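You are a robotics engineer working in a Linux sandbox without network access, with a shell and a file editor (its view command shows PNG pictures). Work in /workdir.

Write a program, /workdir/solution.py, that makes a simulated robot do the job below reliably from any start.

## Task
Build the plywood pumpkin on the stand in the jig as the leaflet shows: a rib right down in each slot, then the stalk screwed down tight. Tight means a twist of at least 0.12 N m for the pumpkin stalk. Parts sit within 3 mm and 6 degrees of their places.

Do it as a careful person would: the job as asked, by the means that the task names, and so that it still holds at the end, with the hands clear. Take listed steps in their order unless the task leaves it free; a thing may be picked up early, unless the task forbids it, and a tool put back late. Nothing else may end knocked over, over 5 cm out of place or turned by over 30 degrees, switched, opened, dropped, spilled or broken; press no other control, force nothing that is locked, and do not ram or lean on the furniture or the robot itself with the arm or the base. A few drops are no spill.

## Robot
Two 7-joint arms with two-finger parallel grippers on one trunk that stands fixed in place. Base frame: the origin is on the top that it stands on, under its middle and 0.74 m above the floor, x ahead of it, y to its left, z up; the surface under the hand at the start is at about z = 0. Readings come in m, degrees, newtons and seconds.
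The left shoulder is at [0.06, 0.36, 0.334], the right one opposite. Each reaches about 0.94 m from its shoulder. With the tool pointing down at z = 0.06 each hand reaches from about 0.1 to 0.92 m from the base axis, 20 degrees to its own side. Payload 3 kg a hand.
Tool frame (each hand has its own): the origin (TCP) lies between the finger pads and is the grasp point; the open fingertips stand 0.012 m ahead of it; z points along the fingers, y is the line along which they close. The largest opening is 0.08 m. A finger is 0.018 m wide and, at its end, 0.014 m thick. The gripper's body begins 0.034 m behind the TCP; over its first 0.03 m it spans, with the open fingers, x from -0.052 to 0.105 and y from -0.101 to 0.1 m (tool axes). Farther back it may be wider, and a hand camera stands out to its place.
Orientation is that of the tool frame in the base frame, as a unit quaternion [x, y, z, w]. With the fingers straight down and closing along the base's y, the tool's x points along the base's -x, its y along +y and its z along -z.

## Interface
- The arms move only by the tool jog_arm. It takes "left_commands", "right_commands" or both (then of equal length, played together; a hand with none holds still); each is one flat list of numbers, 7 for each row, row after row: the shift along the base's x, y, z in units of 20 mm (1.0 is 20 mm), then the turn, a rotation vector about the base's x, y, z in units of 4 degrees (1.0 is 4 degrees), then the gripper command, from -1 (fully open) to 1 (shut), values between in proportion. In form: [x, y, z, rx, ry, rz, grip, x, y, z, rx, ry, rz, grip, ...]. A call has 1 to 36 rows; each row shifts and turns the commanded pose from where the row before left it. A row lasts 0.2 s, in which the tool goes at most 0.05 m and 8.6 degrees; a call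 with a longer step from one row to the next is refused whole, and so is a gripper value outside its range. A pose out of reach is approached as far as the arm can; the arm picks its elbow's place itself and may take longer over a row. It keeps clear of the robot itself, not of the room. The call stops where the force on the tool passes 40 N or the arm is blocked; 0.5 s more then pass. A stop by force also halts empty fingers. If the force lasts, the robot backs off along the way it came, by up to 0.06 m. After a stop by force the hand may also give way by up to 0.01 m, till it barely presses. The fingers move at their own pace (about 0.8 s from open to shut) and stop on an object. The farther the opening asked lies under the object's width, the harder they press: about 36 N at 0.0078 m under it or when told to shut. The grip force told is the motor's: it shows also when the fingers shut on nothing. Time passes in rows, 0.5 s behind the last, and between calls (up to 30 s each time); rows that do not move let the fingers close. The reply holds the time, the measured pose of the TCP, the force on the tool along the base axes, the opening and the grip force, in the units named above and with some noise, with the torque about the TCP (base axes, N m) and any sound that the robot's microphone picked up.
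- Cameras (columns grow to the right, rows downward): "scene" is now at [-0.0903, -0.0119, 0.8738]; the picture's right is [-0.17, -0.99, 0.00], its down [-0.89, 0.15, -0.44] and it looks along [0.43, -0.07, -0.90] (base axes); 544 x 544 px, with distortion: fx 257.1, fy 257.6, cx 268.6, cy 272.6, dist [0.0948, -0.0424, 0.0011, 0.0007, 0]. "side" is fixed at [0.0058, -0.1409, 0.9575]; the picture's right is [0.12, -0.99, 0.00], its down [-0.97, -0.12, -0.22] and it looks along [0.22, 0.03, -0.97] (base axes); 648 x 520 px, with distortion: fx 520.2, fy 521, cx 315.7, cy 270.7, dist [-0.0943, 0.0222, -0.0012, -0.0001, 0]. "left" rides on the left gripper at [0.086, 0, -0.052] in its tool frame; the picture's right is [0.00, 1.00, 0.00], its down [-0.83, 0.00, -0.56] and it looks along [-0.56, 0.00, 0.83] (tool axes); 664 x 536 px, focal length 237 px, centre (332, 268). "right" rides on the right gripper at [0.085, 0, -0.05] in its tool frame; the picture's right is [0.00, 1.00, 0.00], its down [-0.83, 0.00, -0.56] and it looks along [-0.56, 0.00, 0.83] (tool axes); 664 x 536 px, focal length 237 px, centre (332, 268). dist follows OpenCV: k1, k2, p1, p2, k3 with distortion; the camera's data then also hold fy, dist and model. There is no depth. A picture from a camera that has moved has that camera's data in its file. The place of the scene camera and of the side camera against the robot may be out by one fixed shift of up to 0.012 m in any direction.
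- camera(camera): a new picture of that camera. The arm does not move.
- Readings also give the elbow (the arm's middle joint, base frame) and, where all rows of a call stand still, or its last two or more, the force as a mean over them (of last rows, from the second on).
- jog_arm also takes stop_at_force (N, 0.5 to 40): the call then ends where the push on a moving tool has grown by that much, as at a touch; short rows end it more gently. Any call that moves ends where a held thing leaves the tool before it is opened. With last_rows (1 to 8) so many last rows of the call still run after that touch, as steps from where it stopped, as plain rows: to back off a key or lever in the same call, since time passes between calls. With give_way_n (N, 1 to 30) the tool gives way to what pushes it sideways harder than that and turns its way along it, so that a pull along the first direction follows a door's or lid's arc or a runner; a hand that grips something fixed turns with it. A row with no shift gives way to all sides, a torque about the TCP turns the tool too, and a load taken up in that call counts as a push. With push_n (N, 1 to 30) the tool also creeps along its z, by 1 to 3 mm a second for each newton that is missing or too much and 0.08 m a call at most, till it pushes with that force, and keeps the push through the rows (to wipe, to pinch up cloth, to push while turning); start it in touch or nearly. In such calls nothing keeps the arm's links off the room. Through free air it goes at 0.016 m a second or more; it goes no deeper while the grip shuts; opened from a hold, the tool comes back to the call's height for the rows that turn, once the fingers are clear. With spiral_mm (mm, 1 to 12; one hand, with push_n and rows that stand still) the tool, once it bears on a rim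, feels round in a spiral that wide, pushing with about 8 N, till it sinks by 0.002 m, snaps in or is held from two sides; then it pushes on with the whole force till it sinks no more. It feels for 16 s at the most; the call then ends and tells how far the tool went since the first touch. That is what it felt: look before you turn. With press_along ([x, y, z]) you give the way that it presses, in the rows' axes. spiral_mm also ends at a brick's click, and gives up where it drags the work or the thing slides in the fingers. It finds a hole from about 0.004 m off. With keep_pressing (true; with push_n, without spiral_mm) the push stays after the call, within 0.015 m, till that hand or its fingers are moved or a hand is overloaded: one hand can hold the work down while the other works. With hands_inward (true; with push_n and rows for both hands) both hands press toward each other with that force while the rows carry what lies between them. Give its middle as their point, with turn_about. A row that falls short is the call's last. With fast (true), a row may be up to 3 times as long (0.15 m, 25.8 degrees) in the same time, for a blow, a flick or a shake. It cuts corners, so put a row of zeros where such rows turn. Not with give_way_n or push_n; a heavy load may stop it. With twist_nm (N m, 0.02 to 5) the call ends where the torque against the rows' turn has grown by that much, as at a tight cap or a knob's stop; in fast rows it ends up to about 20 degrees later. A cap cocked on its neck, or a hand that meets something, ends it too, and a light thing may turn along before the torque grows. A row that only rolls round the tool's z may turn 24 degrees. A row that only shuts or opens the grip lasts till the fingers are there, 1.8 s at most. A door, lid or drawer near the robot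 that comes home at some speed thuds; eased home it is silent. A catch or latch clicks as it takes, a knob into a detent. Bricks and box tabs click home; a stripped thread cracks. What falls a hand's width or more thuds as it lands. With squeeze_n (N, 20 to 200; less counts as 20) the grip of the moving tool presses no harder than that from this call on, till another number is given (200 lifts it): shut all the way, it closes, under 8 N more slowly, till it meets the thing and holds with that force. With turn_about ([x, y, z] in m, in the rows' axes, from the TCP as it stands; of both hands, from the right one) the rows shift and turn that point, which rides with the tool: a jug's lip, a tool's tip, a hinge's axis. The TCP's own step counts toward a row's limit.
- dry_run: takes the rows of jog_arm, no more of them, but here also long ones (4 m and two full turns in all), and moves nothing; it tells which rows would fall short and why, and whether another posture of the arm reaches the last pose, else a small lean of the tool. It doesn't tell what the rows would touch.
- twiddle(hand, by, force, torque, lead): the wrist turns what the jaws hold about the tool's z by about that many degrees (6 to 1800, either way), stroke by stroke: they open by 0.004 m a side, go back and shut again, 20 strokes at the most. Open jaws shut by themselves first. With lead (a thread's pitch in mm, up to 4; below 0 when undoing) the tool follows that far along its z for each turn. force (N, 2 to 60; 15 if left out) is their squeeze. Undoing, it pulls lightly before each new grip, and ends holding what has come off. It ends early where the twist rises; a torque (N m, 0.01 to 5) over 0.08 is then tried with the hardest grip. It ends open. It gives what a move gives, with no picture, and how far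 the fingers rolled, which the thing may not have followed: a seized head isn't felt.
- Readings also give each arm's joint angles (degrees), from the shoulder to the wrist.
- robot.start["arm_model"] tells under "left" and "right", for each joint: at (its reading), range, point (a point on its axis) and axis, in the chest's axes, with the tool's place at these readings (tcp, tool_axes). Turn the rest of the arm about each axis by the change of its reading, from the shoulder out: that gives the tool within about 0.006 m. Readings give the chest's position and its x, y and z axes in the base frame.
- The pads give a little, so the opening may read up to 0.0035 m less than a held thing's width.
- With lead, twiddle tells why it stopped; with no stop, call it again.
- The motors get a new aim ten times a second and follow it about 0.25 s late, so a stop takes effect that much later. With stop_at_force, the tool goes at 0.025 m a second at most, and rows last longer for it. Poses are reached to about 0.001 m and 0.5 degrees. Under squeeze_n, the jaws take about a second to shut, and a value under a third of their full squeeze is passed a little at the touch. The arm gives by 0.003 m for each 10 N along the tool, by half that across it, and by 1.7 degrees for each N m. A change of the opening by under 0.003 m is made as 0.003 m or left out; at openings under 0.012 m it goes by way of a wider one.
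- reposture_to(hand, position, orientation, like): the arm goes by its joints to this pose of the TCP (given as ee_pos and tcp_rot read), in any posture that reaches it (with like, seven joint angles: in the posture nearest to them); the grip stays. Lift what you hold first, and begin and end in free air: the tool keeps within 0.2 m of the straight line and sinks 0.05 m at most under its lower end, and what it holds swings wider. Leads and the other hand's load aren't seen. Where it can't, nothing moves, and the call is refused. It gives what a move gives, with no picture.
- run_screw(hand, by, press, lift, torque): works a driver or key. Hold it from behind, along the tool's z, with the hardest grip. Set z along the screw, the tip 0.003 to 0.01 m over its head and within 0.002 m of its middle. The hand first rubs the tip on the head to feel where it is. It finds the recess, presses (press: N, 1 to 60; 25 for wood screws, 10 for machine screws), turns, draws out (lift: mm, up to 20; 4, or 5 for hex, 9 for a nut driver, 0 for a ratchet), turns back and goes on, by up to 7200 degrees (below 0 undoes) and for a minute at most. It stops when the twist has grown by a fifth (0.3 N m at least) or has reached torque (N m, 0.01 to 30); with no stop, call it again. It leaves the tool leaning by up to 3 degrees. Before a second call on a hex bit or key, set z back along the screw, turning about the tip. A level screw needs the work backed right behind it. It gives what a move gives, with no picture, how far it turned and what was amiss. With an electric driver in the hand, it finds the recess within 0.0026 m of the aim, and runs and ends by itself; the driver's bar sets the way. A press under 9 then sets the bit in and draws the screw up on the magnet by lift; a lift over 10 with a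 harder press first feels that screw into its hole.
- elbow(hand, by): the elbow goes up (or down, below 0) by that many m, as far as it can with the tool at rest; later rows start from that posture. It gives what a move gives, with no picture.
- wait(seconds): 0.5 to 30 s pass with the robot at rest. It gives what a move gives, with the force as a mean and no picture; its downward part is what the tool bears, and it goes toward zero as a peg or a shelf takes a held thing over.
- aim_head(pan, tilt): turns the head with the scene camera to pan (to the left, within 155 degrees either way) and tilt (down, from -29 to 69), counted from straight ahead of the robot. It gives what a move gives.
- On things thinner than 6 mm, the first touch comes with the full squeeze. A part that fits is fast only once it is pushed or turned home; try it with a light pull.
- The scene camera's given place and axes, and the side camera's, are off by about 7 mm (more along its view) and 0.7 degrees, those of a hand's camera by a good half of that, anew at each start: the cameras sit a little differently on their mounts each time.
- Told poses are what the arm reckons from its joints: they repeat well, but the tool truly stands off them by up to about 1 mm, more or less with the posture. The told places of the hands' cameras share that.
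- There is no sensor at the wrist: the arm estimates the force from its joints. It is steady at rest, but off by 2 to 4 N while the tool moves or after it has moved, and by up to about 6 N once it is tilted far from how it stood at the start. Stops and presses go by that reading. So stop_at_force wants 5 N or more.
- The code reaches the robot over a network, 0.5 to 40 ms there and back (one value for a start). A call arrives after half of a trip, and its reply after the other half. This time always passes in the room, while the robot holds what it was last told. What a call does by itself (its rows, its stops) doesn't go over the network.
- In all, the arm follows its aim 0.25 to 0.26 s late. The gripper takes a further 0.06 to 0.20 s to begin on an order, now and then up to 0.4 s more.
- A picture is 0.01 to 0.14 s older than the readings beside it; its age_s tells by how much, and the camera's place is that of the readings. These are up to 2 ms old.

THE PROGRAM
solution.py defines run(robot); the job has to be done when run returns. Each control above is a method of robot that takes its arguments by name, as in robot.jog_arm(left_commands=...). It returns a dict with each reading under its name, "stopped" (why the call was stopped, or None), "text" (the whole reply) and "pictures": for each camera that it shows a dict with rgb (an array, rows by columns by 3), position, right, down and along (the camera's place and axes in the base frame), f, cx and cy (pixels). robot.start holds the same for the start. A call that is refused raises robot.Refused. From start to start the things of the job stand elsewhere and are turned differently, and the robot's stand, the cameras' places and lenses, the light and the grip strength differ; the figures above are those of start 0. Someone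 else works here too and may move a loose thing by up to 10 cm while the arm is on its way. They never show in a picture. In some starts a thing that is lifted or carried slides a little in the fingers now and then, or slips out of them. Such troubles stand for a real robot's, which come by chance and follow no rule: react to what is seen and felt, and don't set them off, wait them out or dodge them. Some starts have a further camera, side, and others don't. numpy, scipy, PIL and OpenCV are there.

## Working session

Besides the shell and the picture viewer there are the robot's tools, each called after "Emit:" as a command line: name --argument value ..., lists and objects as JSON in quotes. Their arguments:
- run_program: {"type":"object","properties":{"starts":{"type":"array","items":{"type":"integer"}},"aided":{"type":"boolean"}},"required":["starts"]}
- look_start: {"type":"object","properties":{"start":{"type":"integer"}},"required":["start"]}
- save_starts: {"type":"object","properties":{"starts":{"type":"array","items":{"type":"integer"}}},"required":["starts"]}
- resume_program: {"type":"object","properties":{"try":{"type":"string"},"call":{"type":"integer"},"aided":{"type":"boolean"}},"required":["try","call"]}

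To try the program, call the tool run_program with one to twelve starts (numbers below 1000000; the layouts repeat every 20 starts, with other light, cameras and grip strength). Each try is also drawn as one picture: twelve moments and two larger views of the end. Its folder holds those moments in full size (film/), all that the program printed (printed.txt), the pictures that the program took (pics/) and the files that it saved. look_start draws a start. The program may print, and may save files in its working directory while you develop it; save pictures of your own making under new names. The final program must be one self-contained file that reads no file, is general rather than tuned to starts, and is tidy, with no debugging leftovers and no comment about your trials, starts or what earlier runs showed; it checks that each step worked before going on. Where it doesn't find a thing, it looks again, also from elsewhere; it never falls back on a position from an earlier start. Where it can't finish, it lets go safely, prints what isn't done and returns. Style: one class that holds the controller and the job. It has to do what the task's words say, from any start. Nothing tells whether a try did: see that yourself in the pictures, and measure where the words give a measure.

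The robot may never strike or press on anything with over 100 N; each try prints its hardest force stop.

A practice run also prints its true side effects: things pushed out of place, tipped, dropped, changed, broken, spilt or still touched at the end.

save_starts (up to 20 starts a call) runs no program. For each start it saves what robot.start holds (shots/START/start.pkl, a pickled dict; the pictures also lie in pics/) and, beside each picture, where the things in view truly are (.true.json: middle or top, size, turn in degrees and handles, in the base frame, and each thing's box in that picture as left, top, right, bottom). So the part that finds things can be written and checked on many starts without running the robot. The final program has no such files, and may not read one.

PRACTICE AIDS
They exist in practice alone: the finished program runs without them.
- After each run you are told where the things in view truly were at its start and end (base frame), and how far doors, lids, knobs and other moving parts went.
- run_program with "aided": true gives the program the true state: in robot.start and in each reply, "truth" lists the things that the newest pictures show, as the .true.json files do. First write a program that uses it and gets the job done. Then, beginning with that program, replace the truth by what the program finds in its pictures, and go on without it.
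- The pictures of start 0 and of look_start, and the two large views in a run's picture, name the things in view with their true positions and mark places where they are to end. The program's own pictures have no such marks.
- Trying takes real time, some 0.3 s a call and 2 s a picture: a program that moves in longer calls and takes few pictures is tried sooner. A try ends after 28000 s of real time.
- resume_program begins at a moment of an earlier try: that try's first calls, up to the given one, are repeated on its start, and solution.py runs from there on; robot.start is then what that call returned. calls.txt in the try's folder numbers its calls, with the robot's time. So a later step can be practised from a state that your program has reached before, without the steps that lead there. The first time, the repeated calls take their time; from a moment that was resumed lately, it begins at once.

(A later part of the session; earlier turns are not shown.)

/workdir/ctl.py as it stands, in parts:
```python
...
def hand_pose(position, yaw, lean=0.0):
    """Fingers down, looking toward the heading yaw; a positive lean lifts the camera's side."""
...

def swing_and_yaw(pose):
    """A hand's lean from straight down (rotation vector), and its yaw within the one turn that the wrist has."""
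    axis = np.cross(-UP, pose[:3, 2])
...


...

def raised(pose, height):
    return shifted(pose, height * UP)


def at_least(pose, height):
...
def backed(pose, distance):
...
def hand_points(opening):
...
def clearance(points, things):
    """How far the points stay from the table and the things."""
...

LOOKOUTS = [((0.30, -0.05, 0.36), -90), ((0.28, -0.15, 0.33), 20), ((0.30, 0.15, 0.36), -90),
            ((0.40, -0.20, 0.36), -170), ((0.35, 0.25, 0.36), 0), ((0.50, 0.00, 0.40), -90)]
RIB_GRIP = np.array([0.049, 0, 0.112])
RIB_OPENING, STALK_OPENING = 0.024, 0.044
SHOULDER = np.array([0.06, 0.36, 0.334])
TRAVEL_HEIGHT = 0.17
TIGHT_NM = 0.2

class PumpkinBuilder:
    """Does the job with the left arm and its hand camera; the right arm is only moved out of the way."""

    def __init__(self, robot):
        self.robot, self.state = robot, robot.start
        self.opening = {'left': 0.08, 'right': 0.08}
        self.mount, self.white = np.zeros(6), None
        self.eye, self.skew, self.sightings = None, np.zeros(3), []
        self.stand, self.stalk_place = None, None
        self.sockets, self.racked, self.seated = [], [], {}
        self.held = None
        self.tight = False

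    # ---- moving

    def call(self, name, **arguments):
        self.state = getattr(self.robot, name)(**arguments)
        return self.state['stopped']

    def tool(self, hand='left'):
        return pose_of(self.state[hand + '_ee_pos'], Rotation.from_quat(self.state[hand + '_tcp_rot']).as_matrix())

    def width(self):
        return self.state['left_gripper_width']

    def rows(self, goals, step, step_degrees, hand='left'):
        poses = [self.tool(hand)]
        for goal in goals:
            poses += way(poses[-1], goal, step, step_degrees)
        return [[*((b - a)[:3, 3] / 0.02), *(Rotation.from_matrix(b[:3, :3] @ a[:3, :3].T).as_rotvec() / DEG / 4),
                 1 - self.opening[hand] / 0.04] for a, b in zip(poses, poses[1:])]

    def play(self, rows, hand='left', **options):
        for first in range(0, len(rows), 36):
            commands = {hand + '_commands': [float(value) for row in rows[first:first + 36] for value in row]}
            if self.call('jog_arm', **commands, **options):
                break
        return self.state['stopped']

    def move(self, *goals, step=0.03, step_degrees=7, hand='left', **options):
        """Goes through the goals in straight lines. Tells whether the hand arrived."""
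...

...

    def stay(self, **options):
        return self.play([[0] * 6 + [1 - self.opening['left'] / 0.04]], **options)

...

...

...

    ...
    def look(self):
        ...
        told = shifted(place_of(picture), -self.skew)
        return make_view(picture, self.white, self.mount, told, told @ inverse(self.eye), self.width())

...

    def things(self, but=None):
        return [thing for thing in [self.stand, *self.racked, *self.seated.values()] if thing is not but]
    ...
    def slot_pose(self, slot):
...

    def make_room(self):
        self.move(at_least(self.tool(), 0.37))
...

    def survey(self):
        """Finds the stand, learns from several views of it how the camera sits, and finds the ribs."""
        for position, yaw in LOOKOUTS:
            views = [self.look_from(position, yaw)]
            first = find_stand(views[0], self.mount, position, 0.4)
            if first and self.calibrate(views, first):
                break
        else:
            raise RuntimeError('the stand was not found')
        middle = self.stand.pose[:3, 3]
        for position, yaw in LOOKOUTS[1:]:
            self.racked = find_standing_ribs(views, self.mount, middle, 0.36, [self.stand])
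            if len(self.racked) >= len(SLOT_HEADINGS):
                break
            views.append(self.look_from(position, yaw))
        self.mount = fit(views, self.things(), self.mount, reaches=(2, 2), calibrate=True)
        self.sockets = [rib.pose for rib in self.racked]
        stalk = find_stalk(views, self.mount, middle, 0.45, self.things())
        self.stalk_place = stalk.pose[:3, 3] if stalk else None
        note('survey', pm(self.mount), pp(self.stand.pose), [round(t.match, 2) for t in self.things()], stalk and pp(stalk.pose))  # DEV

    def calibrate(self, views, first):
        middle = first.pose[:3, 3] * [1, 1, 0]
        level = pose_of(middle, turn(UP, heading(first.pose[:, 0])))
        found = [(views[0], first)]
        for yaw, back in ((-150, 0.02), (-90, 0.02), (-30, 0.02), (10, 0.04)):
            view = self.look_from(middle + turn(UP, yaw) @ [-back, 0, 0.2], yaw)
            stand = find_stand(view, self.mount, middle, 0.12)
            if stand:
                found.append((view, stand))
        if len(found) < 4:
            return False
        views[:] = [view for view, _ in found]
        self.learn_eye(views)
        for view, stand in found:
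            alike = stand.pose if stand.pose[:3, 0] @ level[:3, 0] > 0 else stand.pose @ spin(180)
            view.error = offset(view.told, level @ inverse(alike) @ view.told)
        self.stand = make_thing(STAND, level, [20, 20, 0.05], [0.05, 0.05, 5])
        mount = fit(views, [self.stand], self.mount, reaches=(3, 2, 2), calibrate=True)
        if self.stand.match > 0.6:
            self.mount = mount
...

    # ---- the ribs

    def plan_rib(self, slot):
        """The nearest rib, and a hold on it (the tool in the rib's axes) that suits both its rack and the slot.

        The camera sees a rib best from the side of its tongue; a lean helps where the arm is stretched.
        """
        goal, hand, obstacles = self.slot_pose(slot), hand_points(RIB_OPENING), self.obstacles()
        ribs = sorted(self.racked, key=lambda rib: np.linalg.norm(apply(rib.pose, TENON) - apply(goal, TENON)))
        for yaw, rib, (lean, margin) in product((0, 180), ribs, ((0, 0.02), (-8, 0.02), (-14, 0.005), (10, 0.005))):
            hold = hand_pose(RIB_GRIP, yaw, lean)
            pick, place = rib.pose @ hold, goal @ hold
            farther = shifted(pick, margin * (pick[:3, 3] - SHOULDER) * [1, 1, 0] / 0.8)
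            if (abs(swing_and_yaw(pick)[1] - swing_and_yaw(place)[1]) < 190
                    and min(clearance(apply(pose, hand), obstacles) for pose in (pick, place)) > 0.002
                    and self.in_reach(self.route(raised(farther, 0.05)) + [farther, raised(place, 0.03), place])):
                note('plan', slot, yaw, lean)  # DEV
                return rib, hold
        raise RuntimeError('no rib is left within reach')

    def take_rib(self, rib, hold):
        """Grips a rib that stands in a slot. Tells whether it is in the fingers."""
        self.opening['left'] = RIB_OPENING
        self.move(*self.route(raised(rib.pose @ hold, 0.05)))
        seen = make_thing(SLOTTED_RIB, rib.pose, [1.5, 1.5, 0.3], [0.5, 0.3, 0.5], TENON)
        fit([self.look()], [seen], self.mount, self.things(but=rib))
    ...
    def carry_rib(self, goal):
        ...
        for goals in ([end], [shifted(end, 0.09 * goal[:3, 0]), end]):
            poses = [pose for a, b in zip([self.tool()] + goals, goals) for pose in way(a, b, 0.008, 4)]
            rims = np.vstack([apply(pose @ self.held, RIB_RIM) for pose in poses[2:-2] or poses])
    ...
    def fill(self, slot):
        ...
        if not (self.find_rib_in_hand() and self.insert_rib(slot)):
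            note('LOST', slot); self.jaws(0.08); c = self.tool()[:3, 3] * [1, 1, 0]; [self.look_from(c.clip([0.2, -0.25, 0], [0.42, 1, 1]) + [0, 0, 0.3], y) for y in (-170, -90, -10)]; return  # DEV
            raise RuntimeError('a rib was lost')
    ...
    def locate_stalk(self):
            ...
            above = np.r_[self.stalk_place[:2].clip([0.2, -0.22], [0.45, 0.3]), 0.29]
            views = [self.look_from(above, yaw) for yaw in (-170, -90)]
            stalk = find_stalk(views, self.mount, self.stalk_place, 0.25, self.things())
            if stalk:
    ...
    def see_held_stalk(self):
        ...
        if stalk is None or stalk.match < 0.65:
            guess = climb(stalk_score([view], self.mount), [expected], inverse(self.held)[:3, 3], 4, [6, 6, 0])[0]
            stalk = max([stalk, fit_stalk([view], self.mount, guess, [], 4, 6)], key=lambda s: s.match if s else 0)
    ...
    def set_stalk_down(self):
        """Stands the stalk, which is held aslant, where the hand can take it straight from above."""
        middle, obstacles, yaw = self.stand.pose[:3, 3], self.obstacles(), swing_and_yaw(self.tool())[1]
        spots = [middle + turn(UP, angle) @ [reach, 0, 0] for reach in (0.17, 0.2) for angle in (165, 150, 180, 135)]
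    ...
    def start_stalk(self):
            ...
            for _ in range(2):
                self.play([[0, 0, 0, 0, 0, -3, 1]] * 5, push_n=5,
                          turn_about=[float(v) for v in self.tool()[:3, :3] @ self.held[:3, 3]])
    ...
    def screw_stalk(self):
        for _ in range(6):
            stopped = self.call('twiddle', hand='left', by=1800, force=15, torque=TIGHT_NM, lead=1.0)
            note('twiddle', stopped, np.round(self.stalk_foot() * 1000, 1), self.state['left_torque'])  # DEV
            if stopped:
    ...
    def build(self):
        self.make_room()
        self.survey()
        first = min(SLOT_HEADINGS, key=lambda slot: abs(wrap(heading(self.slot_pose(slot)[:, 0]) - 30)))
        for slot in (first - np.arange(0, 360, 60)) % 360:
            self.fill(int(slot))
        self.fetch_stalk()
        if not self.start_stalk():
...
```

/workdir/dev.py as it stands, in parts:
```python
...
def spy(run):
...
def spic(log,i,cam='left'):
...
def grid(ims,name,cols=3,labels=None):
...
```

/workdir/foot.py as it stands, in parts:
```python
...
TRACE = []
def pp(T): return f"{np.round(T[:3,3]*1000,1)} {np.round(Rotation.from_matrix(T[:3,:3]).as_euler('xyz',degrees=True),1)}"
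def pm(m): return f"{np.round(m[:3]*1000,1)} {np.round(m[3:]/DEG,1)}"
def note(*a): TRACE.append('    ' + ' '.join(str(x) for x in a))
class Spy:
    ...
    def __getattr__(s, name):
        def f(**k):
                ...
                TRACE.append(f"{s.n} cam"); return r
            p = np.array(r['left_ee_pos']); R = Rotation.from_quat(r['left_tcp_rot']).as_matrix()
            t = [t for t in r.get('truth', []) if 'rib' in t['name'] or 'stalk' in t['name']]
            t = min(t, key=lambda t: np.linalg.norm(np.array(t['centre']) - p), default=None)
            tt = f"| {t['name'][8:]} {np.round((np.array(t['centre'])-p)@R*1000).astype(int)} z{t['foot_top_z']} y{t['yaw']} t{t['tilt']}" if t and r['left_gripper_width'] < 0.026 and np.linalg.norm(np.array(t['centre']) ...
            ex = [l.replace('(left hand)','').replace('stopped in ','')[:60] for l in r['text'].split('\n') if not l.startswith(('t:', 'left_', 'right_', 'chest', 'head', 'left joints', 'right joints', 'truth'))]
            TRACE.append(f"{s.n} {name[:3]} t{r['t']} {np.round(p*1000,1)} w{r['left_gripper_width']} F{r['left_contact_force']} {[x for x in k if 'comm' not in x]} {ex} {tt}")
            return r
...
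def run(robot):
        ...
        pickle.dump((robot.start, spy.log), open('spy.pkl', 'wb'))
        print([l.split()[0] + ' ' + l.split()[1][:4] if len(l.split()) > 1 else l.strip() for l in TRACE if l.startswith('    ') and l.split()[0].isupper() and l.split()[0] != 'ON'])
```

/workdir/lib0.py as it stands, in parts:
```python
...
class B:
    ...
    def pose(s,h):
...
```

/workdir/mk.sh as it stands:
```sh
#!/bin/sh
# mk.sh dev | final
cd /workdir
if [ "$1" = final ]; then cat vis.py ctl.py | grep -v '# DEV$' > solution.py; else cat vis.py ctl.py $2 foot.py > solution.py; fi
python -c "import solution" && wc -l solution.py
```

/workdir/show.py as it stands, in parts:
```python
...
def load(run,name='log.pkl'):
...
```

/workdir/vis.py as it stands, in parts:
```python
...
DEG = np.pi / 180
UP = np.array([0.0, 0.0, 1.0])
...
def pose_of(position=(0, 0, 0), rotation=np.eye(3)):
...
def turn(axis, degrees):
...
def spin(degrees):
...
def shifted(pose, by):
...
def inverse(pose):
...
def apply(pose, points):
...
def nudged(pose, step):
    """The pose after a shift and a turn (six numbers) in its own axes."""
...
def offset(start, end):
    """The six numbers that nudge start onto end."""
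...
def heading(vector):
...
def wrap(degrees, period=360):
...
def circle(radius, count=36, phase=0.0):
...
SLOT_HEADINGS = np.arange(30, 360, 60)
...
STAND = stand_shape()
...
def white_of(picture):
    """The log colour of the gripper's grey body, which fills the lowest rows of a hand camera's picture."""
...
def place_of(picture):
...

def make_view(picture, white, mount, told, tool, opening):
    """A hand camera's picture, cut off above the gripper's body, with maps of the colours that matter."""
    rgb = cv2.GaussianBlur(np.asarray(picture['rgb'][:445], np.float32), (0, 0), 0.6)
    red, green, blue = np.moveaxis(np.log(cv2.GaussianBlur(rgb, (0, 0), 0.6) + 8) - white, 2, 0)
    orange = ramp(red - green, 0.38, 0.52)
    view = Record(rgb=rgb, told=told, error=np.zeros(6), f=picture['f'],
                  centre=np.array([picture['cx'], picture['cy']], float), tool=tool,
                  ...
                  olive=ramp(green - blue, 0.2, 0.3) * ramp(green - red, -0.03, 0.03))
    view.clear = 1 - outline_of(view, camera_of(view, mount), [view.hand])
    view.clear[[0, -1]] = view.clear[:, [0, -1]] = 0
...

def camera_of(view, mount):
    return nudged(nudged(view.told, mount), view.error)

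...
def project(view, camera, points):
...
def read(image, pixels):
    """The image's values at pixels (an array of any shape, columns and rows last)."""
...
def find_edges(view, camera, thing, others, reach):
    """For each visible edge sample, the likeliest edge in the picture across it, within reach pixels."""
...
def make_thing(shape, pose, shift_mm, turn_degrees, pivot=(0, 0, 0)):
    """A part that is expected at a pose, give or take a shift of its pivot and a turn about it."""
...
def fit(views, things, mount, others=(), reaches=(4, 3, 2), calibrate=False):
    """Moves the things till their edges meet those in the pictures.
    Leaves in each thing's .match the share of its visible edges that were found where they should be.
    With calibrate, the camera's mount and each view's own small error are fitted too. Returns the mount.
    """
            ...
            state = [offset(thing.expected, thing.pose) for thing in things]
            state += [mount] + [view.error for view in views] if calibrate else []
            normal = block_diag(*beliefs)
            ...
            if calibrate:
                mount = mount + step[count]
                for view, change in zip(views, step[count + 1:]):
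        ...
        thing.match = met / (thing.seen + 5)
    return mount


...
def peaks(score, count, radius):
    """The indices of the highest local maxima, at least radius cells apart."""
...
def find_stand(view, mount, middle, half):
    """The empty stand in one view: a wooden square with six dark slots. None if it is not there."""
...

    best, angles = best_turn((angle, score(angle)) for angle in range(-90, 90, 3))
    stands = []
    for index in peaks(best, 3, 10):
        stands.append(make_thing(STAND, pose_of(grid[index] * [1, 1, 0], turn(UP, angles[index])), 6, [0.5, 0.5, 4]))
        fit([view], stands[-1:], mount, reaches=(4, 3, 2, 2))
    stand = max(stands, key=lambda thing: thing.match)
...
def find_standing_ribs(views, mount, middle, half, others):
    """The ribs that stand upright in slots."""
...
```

```bash
cd /workdir; cp ctl.py old_ctl1.py
python - <<'E'
s=open('ctl.py').read()
def rep(a,b,new):
    global s
    i=s.index(a); j=s.index(b,i); s=s[:i]+new+s[j:]
rep("def swing_and_yaw(","def raised(",'''def swing_and_yaw(pose, shoulder):
    """A hand's lean from straight down (rotation vector), and its yaw within the one turn that the wrist has."""
    axis = np.cross(-UP, pose[:3, 2])
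    swing = axis / (np.linalg.norm(axis) + 1e-12) * np.arccos(np.clip(-pose[2, 2], -1, 1))
    middle = middle_yaw(pose[:3, 3], shoulder)
    return swing, wrap(heading(-pose[:3, 0] @ Rotation.from_rotvec(swing).as_matrix()) - middle) + middle


def middle_yaw(position, shoulder):
    """The hand's yaw there when the wrist is in the middle of its range."""
    return heading(position - shoulder) - 45


def way(start, goal, shoulder, step, step_degrees):
    """Poses in even steps from start to goal, turning the way round that the wrist can."""
    (swing, yaw), (last_swing, last_yaw) = swing_and_yaw(start, shoulder), swing_and_yaw(goal, shoulder)
    shift, angle = goal[:3, 3] - start[:3, 3], np.hypot(last_yaw - yaw, np.linalg.norm(last_swing - swing) / DEG)
    count = int(max(np.linalg.norm(shift) / step, angle / step_degrees)) + 1
    return [pose_of(start[:3, 3] + part * shift, Rotation.from_rotvec(swing + part * (last_swing - swing)).as_matrix()
                    @ hand_pose(0, yaw + part * (last_yaw - yaw))[:3, :3]) for part in np.arange(1, count + 1) / count]


def strain(pose, shoulder):
    """Zero where an arm with its fingers down works at ease; grows where it is stretched, folded or wound up."""
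    reach = np.linalg.norm((backed(pose, 0.21)[:3, 3] - shoulder)[:2])
    wound = abs(swing_and_yaw(pose, shoulder)[1] - middle_yaw(pose[:3, 3], shoulder))
    return max(0, reach - 0.75, 0.36 - reach) / 0.02 + max(0, wound - 150) / 10


''')
s=s.replace("SHOULDER = np.array([0.06, 0.36, 0.334])\n","")
rep("class PumpkinBuilder:","    def things(self",'''class PumpkinBuilder:
    """Does the job with one arm at a time, led by that arm's hand camera; the other arm waits out of the way."""

    def __init__(self, robot):
        self.robot, self.state = robot, robot.start
        self.arms = [Record(name=name, shoulder=np.array([0.06, 0.36 * side, 0.334]), opening=0.08, white=None,
                            rest=hand_pose([0.32, 0.39 * side, 0.56], 0), mount=np.zeros(6), eye=None,
                            skew=np.zeros(3), sightings=[]) for name, side in (('left', 1), ('right', -1))]
        self.arm = self.arms[0]
        self.stand, self.stalk_place = None, None
        self.sockets, self.racked, self.seated = [], [], {}
        self.held = None
        self.tight = False

    # ---- moving

    def call(self, name, **arguments):
        self.state = getattr(self.robot, name)(**arguments)
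        return self.state['stopped']

    def reading(self, name):
        return self.state[f'{self.arm.name}_{name}']

    def tool(self):
        return pose_of(self.reading('ee_pos'), Rotation.from_quat(self.reading('tcp_rot')).as_matrix())

    def width(self):
        return self.reading('gripper_width')

    def path(self, goals, step, step_degrees):
        poses = [self.tool()]
        for goal in goals:
            poses += way(poses[-1], goal, self.arm.shoulder, step, step_degrees)
        return poses

    def rows(self, goals, step, step_degrees):
        poses = self.path(goals, step, step_degrees)
        return [[*((b - a)[:3, 3] / 0.02), *(Rotation.from_matrix(b[:3, :3] @ a[:3, :3].T).as_rotvec() / DEG / 4)]
                for a, b in zip(poses, poses[1:])]

    def commands(self, rows):
        grip = 1 - self.arm.opening / 0.04
        return {self.arm.name + '_commands': [float(value) for row in rows for value in (*row, grip)]}

    def play(self, rows, **options):
        for first in range(0, len(rows), 36):
            if self.call('jog_arm', **self.commands(rows[first:first + 36]), **options):
                break
        return self.state['stopped']

    def move(self, *goals, step=0.03, step_degrees=7, **options):
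        """Goes through the goals in straight lines. Tells whether the hand arrived."""
        self.play(self.rows(goals, step, step_degrees), **options)
        return np.linalg.norm((self.tool() - goals[-1])[:3, 3]) < 0.004

    def feel(self, *goals, force, step=0.005):
        """Goes slowly, and stops at a touch."""
        return self.move(*goals, step=step, step_degrees=3, stop_at_force=force)

    def stay(self, **options):
        return self.play([[0] * 6], **options)

    def jaws(self, opening):
        self.arm.opening = opening
        self.stay()

    def route(self, goal, height=TRAVEL_HEIGHT):
        """Up, across and down to the goal."""
        start = self.tool()
        goals = [at_least(start, height)] if start[2, 3] < height - 0.005 else []
        return goals + ([at_least(goal, height), goal] if goal[2, 3] < height - 0.005 else [goal])

    def in_reach(self, goals):
        try:
            return 'every row is in reach' in self.robot.dry_run(**self.commands(self.rows(goals, 0.2, 60)))['text']
        except self.robot.Refused:
            return False

    def rest(self):
        self.move(at_least(self.tool(), 0.33), self.arm.rest)

    def use(self, arm):
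        """Sends the working arm to its rest and brings the other one over the work."""
        if arm is not self.arm:
            self.rest()
            self.arm = arm
            ready = np.array([0.33, arm.shoulder[1] / 6, 0.36])
            self.move(hand_pose(ready, middle_yaw(ready, arm.shoulder) + 45))

    # ---- looking

    def look(self):
        """A view of the hand's camera. The hand's pose in it comes from the picture's own, finer data."""
        arm = self.arm
        picture = self.robot.camera(camera=arm.name)['pictures'][arm.name]
        if arm.white is None:
            arm.white, arm.eye = white_of(picture), inverse(self.tool()) @ place_of(picture)
        arm.sightings.append((self.tool(), place_of(picture)))
        told = shifted(place_of(picture), -arm.skew)
        return make_view(picture, arm, told, told @ inverse(arm.eye), self.width())

    def learn_eye(self, views):
        """Splits the camera's told place into its place on the hand and a fixed shift of the told place."""
        arm = self.arm
        slopes = np.vstack([np.c_[tool[:3, :3], np.eye(3)[:, :2]] for tool, _ in arm.sightings])
        gaps = np.concatenate([(told - tool)[:3, 3] for tool, told in arm.sightings])
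        solution = np.linalg.lstsq(slopes, gaps, rcond=None)[0]
        axes = Rotation.from_matrix([tool[:3, :3].T @ told[:3, :3] for tool, told in arm.sightings]).mean()
        skew = np.r_[solution[3:], 0]
        for view in views:
            view.told = shifted(view.told, arm.skew - skew)
        arm.eye, arm.skew = pose_of(solution[:3], axes.as_matrix()), skew

    def look_from(self, position, yaw):
        """A view from there, or from as near as the arm gets; the yaw counts from the middle of the wrist's range."""
        goal = hand_pose(position, middle_yaw(position, self.arm.shoulder) + yaw)
        self.move(*self.route(goal, min(position[2], 0.29)))
        return self.look()

''')
rep("    def make_room(self):","    # ---- the ribs",'''    def survey(self):
        """Finds the stand, learns from several views of it how each hand's camera sits, and finds the ribs."""
        self.move(at_least(self.tool(), 0.37))
        self.arm = self.arms[1]
        self.rest()
        self.arm = self.arms[0]
        for position, yaw in LOOKOUTS:
            views = [self.look_from(position, yaw)]
            first = find_stand(views[0], position, 0.4)
            if first and self.calibrate(views, first):
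                break
        else:
            raise RuntimeError('the stand was not found')
        middle = self.stand.pose[:3, 3]
        for position, yaw in LOOKOUTS[1:]:
            self.racked = find_standing_ribs(views, middle, 0.36, [self.stand])
            if len(self.racked) >= len(SLOT_HEADINGS):
                break
            views.append(self.look_from(position, yaw))
        fit(views, self.things(), reaches=(2, 2), calibrate=True)
        self.sockets = [rib.pose for rib in self.racked]
        stalk = find_stalk(views, middle, 0.45, self.things())
        self.stalk_place = stalk.pose[:3, 3] if stalk else None
        note('survey', pm(self.arm.mount), pp(self.stand.pose), [round(t.match, 2) for t in self.things()], stalk and pp(stalk.pose))  # DEV
        self.use(self.arms[1])
        views = [self.look()]
        first = find_stand(views[0], middle, 0.12)
        if not self.calibrate(views, first or self.stand):
            raise RuntimeError('the second hand did not see the stand')
        fit(views, self.things(), reaches=(3, 2, 2), calibrate=True)
        note('survey', pm(self.arm.mount), pp(self.stand.pose), [round(t.match, 2) for t in self.things()])  # DEV

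    def calibrate(self, views, first):
        """Looks at the stand from four sides, and fits the stand and the camera's mount together."""
        middle = first.pose[:3, 3] * [1, 1, 0]
        level = pose_of(middle, turn(UP, heading(first.pose[:, 0])))
        for yaw in (-70, -10, 50, 110):
            back = turn(UP, middle_yaw(middle, self.arm.shoulder) + yaw) @ [-0.025, 0, 0.2]
            views.append(self.look_from(middle + back, yaw))
        found = [(view, find_stand(view, middle, 0.12)) for view in views]
        found = [(view, stand) for view, stand in found if stand]
        if len(found) < 4:
            return False
        views[:] = [view for view, _ in found]
        self.learn_eye(views)
        for view, stand in found:
            alike = stand.pose if stand.pose[:3, 0] @ level[:3, 0] > 0 else stand.pose @ spin(180)
            view.error = offset(view.told, level @ inverse(alike) @ view.told)
        self.stand = make_thing(STAND, level, [20, 20, 0.05], [0.05, 0.05, 5])
        fit(views, [self.stand], reaches=(3, 2, 2), calibrate=True)
        if self.stand.match < 0.6:
            self.arm.mount = np.zeros(6)
        return self.stand.match >= 0.6

''')
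rep("    def plan_rib(self, slot):","    def take_rib(",'''    def plan_rib(self, slot):
        """Picks a rib, an arm and a hold (the tool in the rib's axes) that suit both the rack and the slot.

        The camera sees a rib best from the side of its tongue; a lean helps where the arm is stretched.
        """
        goal, hand, obstacles, plans = self.slot_pose(slot), hand_points(RIB_OPENING), self.obstacles(), []
        for rib, arm, yaw, lean in product(self.racked, self.arms, (0, 180), (0, -8, -14, 8)):
            hold = hand_pose(RIB_GRIP, yaw, lean)
            pick, place = rib.pose @ hold, goal @ hold
            turning = abs(swing_and_yaw(pick, arm.shoulder)[1] - swing_and_yaw(place, arm.shoulder)[1])
            cost = (np.linalg.norm((pick - place)[:3, 3]) / 0.01 + turning / 30 + abs(lean) / 8 + yaw / 30
                    + strain(pick, arm.shoulder) + strain(place, arm.shoulder) + (arm is not self.arm))
            plans.append((cost, rib, arm, hold))
        for _, rib, arm, hold in sorted(plans, key=lambda plan: plan[0]):
            pick, place = rib.pose @ hold, goal @ hold
            if min(clearance(apply(pose, hand), obstacles) for pose in (pick, place)) > 0.002:
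                self.use(arm)
                if self.in_reach(self.route(raised(pick, 0.05)) + [pick, raised(place, 0.025), place]):
                    note('plan', slot, arm.name, pp(hold), round(_, 1))  # DEV
                    return rib, hold
        raise RuntimeError('no rib is left within reach')

''')
s=s.replace("self.opening['left']","self.arm.opening").replace(", self.mount,",",").replace(", self.mount)",")")
s=s.replace("poses = [pose for a, b in zip([self.tool()] + goals, goals) for pose in way(a, b, 0.008, 4)]","poses = self.path(goals, 0.008, 4)")
s=s.replace("swing_and_yaw(pick)[1]","swing_and_yaw(pick, self.arm.shoulder)[1]").replace("swing_and_yaw(self.tool())[1]","heading(-self.tool()[:, 0])")
s=s.replace("[[0, 0, 0, 0, 0, -3, 1]] * 5","[[0, 0, 0, 0, 0, -3]] * 5").replace("hand='left', by","hand=self.arm.name, by").replace("self.state['left_torque']","self.reading('torque')")
rep("LOOKOUTS = [","RIB_GRIP =",'''LOOKOUTS = [((0.30, -0.05, 0.36), 15), ((0.28, -0.15, 0.33), 130), ((0.30, 0.15, 0.36), 0),
            ((0.40, -0.20, 0.36), -70), ((0.35, 0.25, 0.36), 70), ((0.50, 0.00, 0.40), 0)]
''')
s=s.replace("for yaw in (-170, -90)]\n            stalk","for yaw in (-50, 30)]\n            stalk").replace("for y in (-170, -90, -10)]; return","for y in (-80, 10, 100)]; return")
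s=s.replace("        self.make_room()\n","")
s=s.replace("for slot in (first - np.arange(0, 360, 60)) % 360:\n            self.fill(int(slot))\n","for slot in (first + np.array([0, 60, 120, -60, -120, -180])) % 360:\n            self.fill(int(slot))\n        self.use(self.arms[0])\n")
open('ctl.py','w').write(s)

v=open('vis.py').read()
v=v.replace("def make_view(picture, white, mount, told, tool, opening):","def make_view(picture, arm, told, tool, opening):").replace("+ 8) - white, 2, 0)","+ 8) - arm.white, 2, 0)").replace("view = Record(rgb=rgb, told=told,","view = Record(rgb=rgb, arm=arm, told=told,")
v=v.replace("def camera_of(view, mount):\n    return nudged(nudged(view.told, mount), view.error)","def camera_of(view):\n    return nudged(nudged(view.told, view.arm.mount), view.error)")
v=v.replace("state += [mount] +","state += [views[0].arm.mount] +").replace("mount = mount + step[count]","views[0].arm.mount = views[0].arm.mount + step[count]").replace("    return mount\n","").replace(" are fitted too. Returns the mount."," are fitted too.")
v=v.replace(", mount,",",").replace(", mount)",")")
open('vis.py','w').write(v)

f=open('foot.py').read()
f=f.replace("p = np.array(r['left_ee_pos']); R = Rotation.from_quat(r['left_tcp_rot']).as_matrix()","h = k.get('hand') or ('left' if 'left_commands' in k else 'right' if 'right_commands' in k else 'left'); p = np.array(r[h + '_ee_pos']); R = Rotation.from_quat(r[h + '_tcp_rot']).as_matrix()")
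f=f.replace("r['left_gripper_width']","r[h + '_gripper_width']").replace("r['left_contact_force']","r[h + '_contact_force']").replace("{name[:3]} t","{name[:3]}{h[0]} t").replace("'left joints', 'right joints'","'left joints', 'right joints'").replace(".replace('(left hand)','')",".replace('(left hand)','').replace('(right hand)','')")
f=f.replace("' '.join(str(x) for x in a))","' '.join(str(x) for x in a).replace('np.float64', ''))").replace("l.split()[0] != 'ON'","l.split()[0] not in ('ON', 'SPIRAL')")
open('foot.py','w').write(f)
E
grep -n "mount" vis.py ctl.py | cut -c1-150; ./mk.sh dev; python -m pyflakes solution.py 2>/dev/null | head
```

```text
vis.py:216:    return nudged(nudged(view.told, view.arm.mount), view.error)
vis.py:332:    With calibrate, the camera's mount and each view's own small error are fitted too.
vis.py:345:            state += [views[0].arm.mount] + [view.error for view in views] if calibrate else []
vis.py:360:                views[0].arm.mount = views[0].arm.mount + step[count]
ctl.py:100:                            rest=hand_pose([0.32, 0.39 * side, 0.56], 0), mount=np.zeros(6), eye=None,
ctl.py:260:        note('survey', pm(self.arm.mount), pp(self.stand.pose), [round(t.match, 2) for t in self.things()], stalk and pp(stalk.pose))  # DE
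ctl.py:267:        note('survey', pm(self.arm.mount), pp(self.stand.pose), [round(t.match, 2) for t in self.things()])  # DEV
ctl.py:270:        """Looks at the stand from four sides, and fits the stand and the camera's mount together."""
ctl.py:288:            self.arm.mount = np.zeros(6)
1252 solution.py
```

Emit:
run_program --starts '[8]' --aided true

```text
start 8: the program ran to its end; ended at 106 s after 55 calls; force stops 0; side effects: none; picture: runs/010_start8/film.png
truly, at the start (base frame, m): pumpkin rib middle [0.25, 0.051, 0.067], turned 90.0 degrees; pumpkin rib middle [0.315, 0.051, 0.067], turned 90.0 degrees; pumpkin rib middle [0.38, 0.051, 0.067], turned 90.0 degrees; pumpkin rib middle [0.25, -0.321, 0.067], turned -90.0 degrees; pumpkin rib middle [0.315, -0.321, 0.067], turned -90.0 degrees; pumpkin rib middle [0.38, -0.321, 0.067], turned -90.0 degrees; pumpkin stalk middle [0.067, -0.179, 0.021], turned 42.0 degrees; pumpkin leaflet middle [0.542, -0.126, 0.133], turned -86.0 degrees; slotted oak stand middle [0.315, -0.135, 0.064], turned -90.0 degrees; bow-tie wedge middle [0.345, 0.2, 0.007], turned -20.0 degrees
truly, at the end (base frame, m): pumpkin rib middle [0.25, 0.051, 0.067], turned 90.0 degrees; pumpkin rib middle [0.315, 0.051, 0.067], turned 90.0 degrees; pumpkin rib middle [0.38, 0.051, 0.067], turned 90.0 degrees; pumpkin rib middle [0.25, -0.321, 0.067], turned -90.0 degrees; pumpkin rib middle [0.315, -0.321, 0.067], turned -90.0 degrees; pumpkin rib middle [0.38, -0.321, 0.067], turned -90.0 degrees; pumpkin stalk middle [0.067, -0.179, 0.021], turned 42.0 degrees; slotted oak stand middle [0.315, -0.135, 0.064], turned -90.0 degrees; pumpkin leaflet middle [0.542, -0.126, 0.133], turned -86.0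 degrees
Stopped: the second hand did not see the stand
Not done: 6 slots are without a rib; the stalk is not screwed down tight.
[]
```

```bash
cd /workdir; grep -E '^    (survey|plan|gap|SPIRAL|carry|check|LOST|SLID|NOT|stalk|end|twid)' runs/010_start8/trace.txt | cut -c1-170; grep -c 'dry no' runs/010_start8/trace.txt
```

```text
    survey [-0.3  0.2  6.7] [-0.4  0.   0.1] [ 314.7 -135.1    0. ] [0.  0.  0.3] [0.92, 0.95, 0.97, 0.96, 0.96, 0.97, 0.95] [  67.6 -180.1    0.3] [  0.2  -0.  -19. ]
0
```

```bash
cd /workdir; tail -22 runs/010_start8/trace.txt | cut -c1-170; python - <<'E'
from dev import *
s,L=spy('010')
ids=[i for i in range(1,len(L)) if L[i][0]=='camera' and L[i][1]['camera']=='right']
grid([cv2.resize(spic(L,i,'right')['rgb'],None,fx=.65,fy=.65) for i in ids],'a',3,ids)
E
```

```text
35 jogl t69.3 [ 346.8 -132.3  200.5] w0.0801 F[2.3, -1.5, 1.4] [] [] 
36 cam
37 jogl t71.6 [ 333.2 -111.6  199.4] w0.0801 F[1.4, -0.1, 2.1] [] [] 
38 cam
39 jogl t74.0 [ 306.2 -113.8  200. ] w0.0801 F[2.8, -1.0, 0.2] [] [] 
40 cam
41 jogl t76.3 [ 296.  -135.2  199.9] w0.0801 F[2.2, -0.9, -1.2] [] [] 
42 cam
    survey [-0.3  0.2  6.7] [-0.4  0.   0.1] [ 314.7 -135.1    0. ] [0.  0.  0.3] [0.92, 0.95, 0.97, 0.96, 0.96, 0.97, 0.95] [  67.6 -180.1    0.3] [  0.2  -0.  -19. ]
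43 jogl t87.5 [320.2 391.6 559.9] w0.0801 F[2.4, -0.1, -0.1] [] [] 
44 jogr t90.6 [329.7 -60.  359.7] w0.0801 F[-0.2, 1.0, 1.9] [] [] 
45 cam
46 jogr t94.9 [ 310.5 -112.9  200.8] w0.0801 F[0.5, 0.3, -0.8] [] [] 
47 cam
48 jogr t97.3 [ 292.5 -130.7  200.3] w0.0801 F[-0.3, 0.9, -0.5] [] [] 
49 cam
50 jogr t99.4 [ 299.2 -155.5  199.6] w0.0801 F[-1.0, 0.6, 0.1] [] [] 
51 cam
52 jogr t101.8 [ 323.6 -161.8  199.6] w0.0801 F[-1.3, 0.3, -0.3] [] [] 
53 cam
54 jogr t104.8 [ 323.5 -162.   199.6] w0.05 F[-1.4, 0.3, -0.2] [] [] 
55 jogr t105.9 [ 323.2 -162.3  280.4] w0.05 F[-0.4, 0.3, -1.1] [] [] 
```

View /workdir/v/a.png

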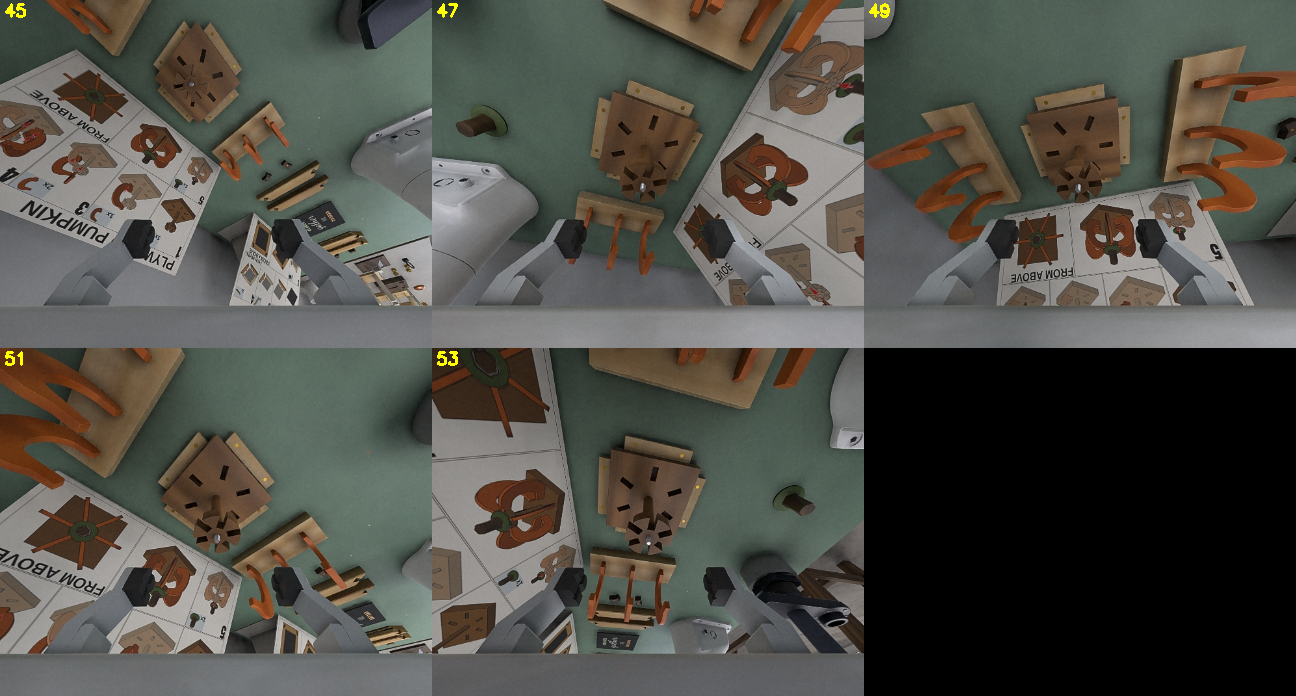

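```bash
cd /workdir; cat > dev.py <<'E'
import pickle,glob,sys,time
exec(open('/workdir/vis.py').read()+open('/workdir/ctl.py').read())
np.set_printoptions(suppress=True,linewidth=190,legacy='1.25')
def pp(T): return f"{np.round(T[:3,3]*1000,1)} {np.round(Rotation.from_matrix(T[:3,:3]).as_euler('xyz',degrees=True),1)}"
def pm(m): return f"{np.round(m[:3]*1000,1)} {np.round(m[3:]/DEG,1)}"
def note(*a): print('   ',*a)
def spy(run,st=''):
    start,log=pickle.load(open(glob.glob(f'/workdir/runs/{run}*{st}/spy.pkl')[0],'rb')); return start,[None]+log
def spic(log,i,cam=None):
    P=log[i][2]['pictures']; p=dict(P[cam] if cam else next(iter(P.values()))); p['rgb']=cv2.imdecode(p['rgb'],-1); return p
def last_state(log,i):
    while 'left_ee_pos' not in log[i][2] or log[i][0]=='dry_run': i-=1
    return log[i][2]
def cams(log,name=None): return [i for i in range(1,len(log)) if log[i][0]=='camera' and name in (None,log[i][1]['camera'])]
class Fake:
    Refused=ValueError
    def __init__(s,start,log): s.start,s.log,s.i=start,log,0
    def camera(s,camera): return {'pictures':{camera:spic(s.log,s.i)}}
def builder(run,st=''):
    start,log=spy(run,st); return PumpkinBuilder(Fake(start,log)),log
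def view(b,i):
    b.robot.i=i; b.state=last_state(b.robot.log,i); b.arm=b.arms[b.robot.log[i][1]['camera']=='right']; return b.look()
def grid(ims,name,cols=3,labels=None):
    h=max(i.shape[0] for i in ims); w=max(i.shape[1] for i in ims); rows=-(-len(ims)//cols)
    out=np.zeros((rows*h,cols*w,3),np.uint8)
    for k,i in enumerate(ims):
        i=np.ascontiguousarray(i)
        if labels is not None: cv2.putText(i,str(labels[k]),(4,16),0,0.55,(255,255,0),2)
        out[k//cols*h:k//cols*h+i.shape[0],k%cols*w:k%cols*w+i.shape[1]]=i
    cv2.imwrite('/workdir/v/'+name+'.png',out[...,::-1])
def draw(view,things,others=(),scale=3,box=None,reach=2,gain=1.5):
    im=(255*(view.rgb/255.*gain).clip(0,1)**0.8).astype(np.uint8)
    cam=camera_of(view); E=[]
    for t in things:
        e=find_edges(view,cam,t,[o for o in [*things,*others] if o is not t],reach)
        if e: E.append((e,project(view,cam,apply(t.pose,e.points))))
    if box is None:
        if not E: return im
        P=np.vstack([p for _,p in E]); box=np.r_[(P.min(0)-12).clip(0),P.max(0)+12].astype(int)
    x0,y0,x1,y1=box; im=im[y0:y1,x0:x1]
    if scale>20: scale=scale/max(im.shape[:2])
    im=cv2.resize(im,None,fx=scale,fy=scale,interpolation=cv2.INTER_CUBIC)
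    for e,P in E:
        for p,f,m in zip(P,e.found,e.miss):
            q=((p-[x0,y0]+0.5)*scale-0.5)*16
            cv2.circle(im,(int(q[0]),int(q[1])),18,(0,255,0) if f and abs(m)<0.5 else (255,255,0) if f and abs(m)<1 else (255,0,255),-1,cv2.LINE_AA,4)
    return im
E
cat > t12.py <<'E'
from dev import *
b,L=builder('010')
for i in cams(L):
    v=view(b,i); s=find_stand(v,[0.315,-0.135],0.12)
    t=make_thing(STAND,pose_of([0.315,-0.135,0]),6,[0.5,0.5,4]); fit([v],[t],reaches=(6,4,3,2,2))
    print(i,b.arm.name,np.round(b.tool()[:3,3],2),s and (pp(s.pose),round(s.match,2)),'|',pp(t.pose),round(t.match,2))
E
python t12.py
```

```text
4 left [ 0.3  -0.05  0.36] ('[ 315.5 -129.1    5.1] [0.2 0.1 0.3]', 0.86) | [ 315.5 -129.1    5. ] [0.2 0.1 0.3] 0.86
6 left [ 0.34 -0.13  0.2 ] ('[ 321.2 -135.8    4.8] [ 0.1 -0.2  0.3]', 0.91) | [ 321.2 -135.8    4.8] [ 0.1 -0.2  0.3] 0.91
8 left [ 0.33 -0.11  0.2 ] ('[ 318.2 -130.9    5.2] [  0.2   0.2 -59.7]', 0.68) | [ 318.2 -131.     5.1] [ 0.3 -0.1  0.3] 0.92
10 left [ 0.3  -0.11  0.2 ] ('[ 312.8 -130.7    5. ] [0.2 0.2 0.3]', 0.88) | [ 312.7 -130.7    5.1] [0.2 0.2 0.3] 0.87
12 left [ 0.29 -0.13  0.2 ] ('[ 309.8 -135.9    5.3] [-0.1  0.3  0.3]', 0.92) | [ 309.8 -135.9    5.3] [-0.1  0.3  0.3] 0.92
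14 left [ 0.28 -0.15  0.33] ('[ 309.7 -138.1    3.3] [-0.1  0.3  0.4]', 0.89) | [ 309.7 -138.1    3.3] [-0.1  0.3  0.4] 0.89
16 left [ 0.33 -0.14  0.2 ] ('[ 321.3 -136.     5.1] [ 0.1 -0.3  0.4]', 0.95) | [ 321.3 -136.     5.1] [ 0.1 -0.3  0.4] 0.95
18 left [ 0.32 -0.12  0.2 ] ('[ 318.2 -131.2    5.1] [  0.1   0.2 -59.5]', 0.68) | [ 318.3 -131.3    5. ] [ 0.2 -0.1  0.6] 0.94
20 left [ 0.3  -0.12  0.2 ] ('[ 312.9 -131.1    5. ] [0.2 0.2 0.4]', 0.94) | [ 312.8 -131.1    5. ] [0.2 0.2 0.4] 0.94
22 left [ 0.28 -0.14  0.2 ] ('[ 309.7 -135.8    4.9] [-0.1  0.3  0.4]', 0.92) | [ 309.7 -135.8    4.9] [-0.1  0.3  0.4] 0.92
24 left [0.3  0.15 0.36] ('[ 317.  -129.4    3.3] [0.4 0.1 0.4]', 0.93) | [ 317.  -129.5    3.2] [0.4 0.1 0.4] 0.93
26 left [ 0.34 -0.13  0.2 ] ('[ 321.2 -135.7    5. ] [ 0.2 -0.3  0.3]', 0.93) | [ 321.2 -135.7    5. ] [ 0.2 -0.3  0.3] 0.93
28 left [ 0.33 -0.11  0.2 ] ('[ 318.1 -130.9    5.1] [ 0.1 -0.2 60.3]', 0.69) | [ 318.2 -131.     5. ] [ 0.3 -0.1  0.4] 0.9
30 left [ 0.3  -0.11  0.2 ] ('[ 312.7 -130.9    5.5] [0.1 0.2 0.3]', 0.86) | [ 312.7 -130.9    5.5] [0.1 0.2 0.3] 0.86
32 left [ 0.29 -0.13  0.2 ] ('[ 309.8 -135.8    5.1] [-0.1  0.4  0.4]', 0.91) | [ 309.8 -135.8    5.1] [-0.1  0.4  0.4] 0.91
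34 left [ 0.4  -0.2   0.36] ('[ 321.6 -135.     3.8] [ 0.2 -0.3  0.3]', 0.9) | [ 321.6 -135.     3.8] [ 0.2 -0.3  0.3] 0.9
36 left [ 0.35 -0.13  0.2 ] ('[ 320.9 -135.4    5.1] [ 0.2 -0.3  0.3]', 0.94) | [ 320.9 -135.4    5.1] [ 0.2 -0.3  0.3] 0.94
38 left [ 0.33 -0.11  0.2 ] ('[ 317.8 -131.2    4.6] [ 0.3 -0.   0.3]', 0.94) | [ 317.8 -131.2    4.6] [ 0.3 -0.   0.3] 0.95
40 left [ 0.31 -0.11  0.2 ] ('[ 312.4 -130.9    5.3] [0.1 0.3 0.3]', 0.83) | [ 312.4 -130.9    5.3] [0.1 0.3 0.3] 0.84
42 left [ 0.3  -0.14  0.2 ] ('[ 309.8 -135.8    5.1] [-0.1  0.4  0.3]', 0.91) | [ 309.8 -135.8    5.1] [-0.1  0.4  0.3] 0.91
45 right [ 0.33 -0.06  0.36] ('[ 316.8 -137.4   -1.8] [-0.1 -0.   0.3]', 0.8) | [ 316.8 -137.4   -1.7] [-0.1 -0.   0.3] 0.8
47 right [ 0.31 -0.11  0.2 ] ('[ 312.9 -134.7   -1.8] [0.  0.1 0.3]', 0.95) | [ 312.9 -134.7   -1.8] [0.  0.1 0.3] 0.95
49 right [ 0.29 -0.13  0.2 ] ('[ 313.9 -136.9   -2. ] [-0.1  0.1  0.3]', 0.92) | [ 313.9 -136.9   -2. ] [-0.1  0.1  0.3] 0.93
51 right [ 0.3  -0.16  0.2 ] ('[ 316.6 -137.2   -2.3] [-0.2  0.   0.2]', 0.95) | [ 316.6 -137.2   -2.3] [-0.2  0.   0.2] 0.95
53 right [ 0.32 -0.16  0.2 ] ('[ 317.9 -135.7   -1.8] [-0.1 -0.1  0.3]', 0.95) | [ 317.9 -135.7   -1.8] [-0.1 -0.1  0.3] 0.95
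```

```bash
cd /workdir; python - <<'E'
v=open('vis.py').read()
v=v.replace("""    for index in peaks(best, 3, 10):
        stands.append(make_thing(STAND, pose_of(grid[index] * [1, 1, 0], turn(UP, angles[index])), 6, [0.5, 0.5, 4]))
""","""    for index, angle in product(peaks(best, 3, 10), (0, 60, -60)):
        pose = pose_of(grid[index] * [1, 1, 0], turn(UP, angles[index] + angle))
        stands.append(make_thing(STAND, pose, 6, [0.5, 0.5, 4]))
""").replace("for angle in range(-90, 90, 3))\n    stands","for angle in range(-90, 90, 3))\n    stands")
open('vis.py','w').write(v)
E
cat > t12.py <<'E'
from dev import *
b,L=builder('010')
for i in cams(L):
    v=view(b,i); S=[find_stand(v,[0.315+d,-0.135-d],0.12) for d in (0,0.0007,0.0052)]
    print(i,[(round(wrap(heading(s.pose[:,0]),180)),round(s.match,2)) for s in S],end='; ')
E
python t12.py; ./mk.sh dev
```

```text
4 [(0, 0.86), (0, 0.86), (0, 0.86)]; 6 [(0, 0.91), (0, 0.91), (0, 0.91)]; 8 [(0, 0.92), (0, 0.92), (0, 0.92)]; 10 [(0, 0.88), (0, 0.88), (0, 0.88)]; 12 [(0, 0.92), (0, 0.92), (0, 0.92)]; 14 [(0, 0.89), (0, 0.89), (0, 0.88)]; 16 [(0, 0.95), (0, 0.95), (0, 0.95)]; 18 [(1, 0.94), (1, 0.94), (1, 0.94)]; 20 [(0, 0.94), (0, 0.94), (0, 0.94)]; 22 [(0, 0.92), (0, 0.92), (0, 0.92)]; 24 [(0, 0.93), (0, 0.93), (0, 0.93)]; 26 [(0, 0.93), (0, 0.93), (0, 0.93)]; 28 [(0, 0.9), (0, 0.9), (0, 0.9)]; 30 [(0, 0.86), (0, 0.86), (0, 0.86)]; 32 [(0, 0.91), (0, 0.91), (0, 0.91)]; 34 [(0, 0.9), (0, 0.9), (0, 0.91)]; 36 [(0, 0.94), (0, 0.94), (0, 0.94)]; 38 [(0, 0.94), (0, 0.95), (0, 0.95)]; 40 [(0, 0.83), (0, 0.84), (0, 0.84)]; 42 [(0, 0.91), (0, 0.91), (0, 0.91)]; 45 [(0, 0.8), (0, 0.8), (0, 0.79)]; 47 [(0, 0.95), (0, 0.95), (0, 0.95)]; 49 [(0, 0.92), (0, 0.92), (0, 0.92)]; 51 [(0, 0.95), (0, 0.95), (0, 0.95)]; 53 [(0, 0.95),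 (0, 0.95), (0, 0.95)]; 1253 solution.py
```

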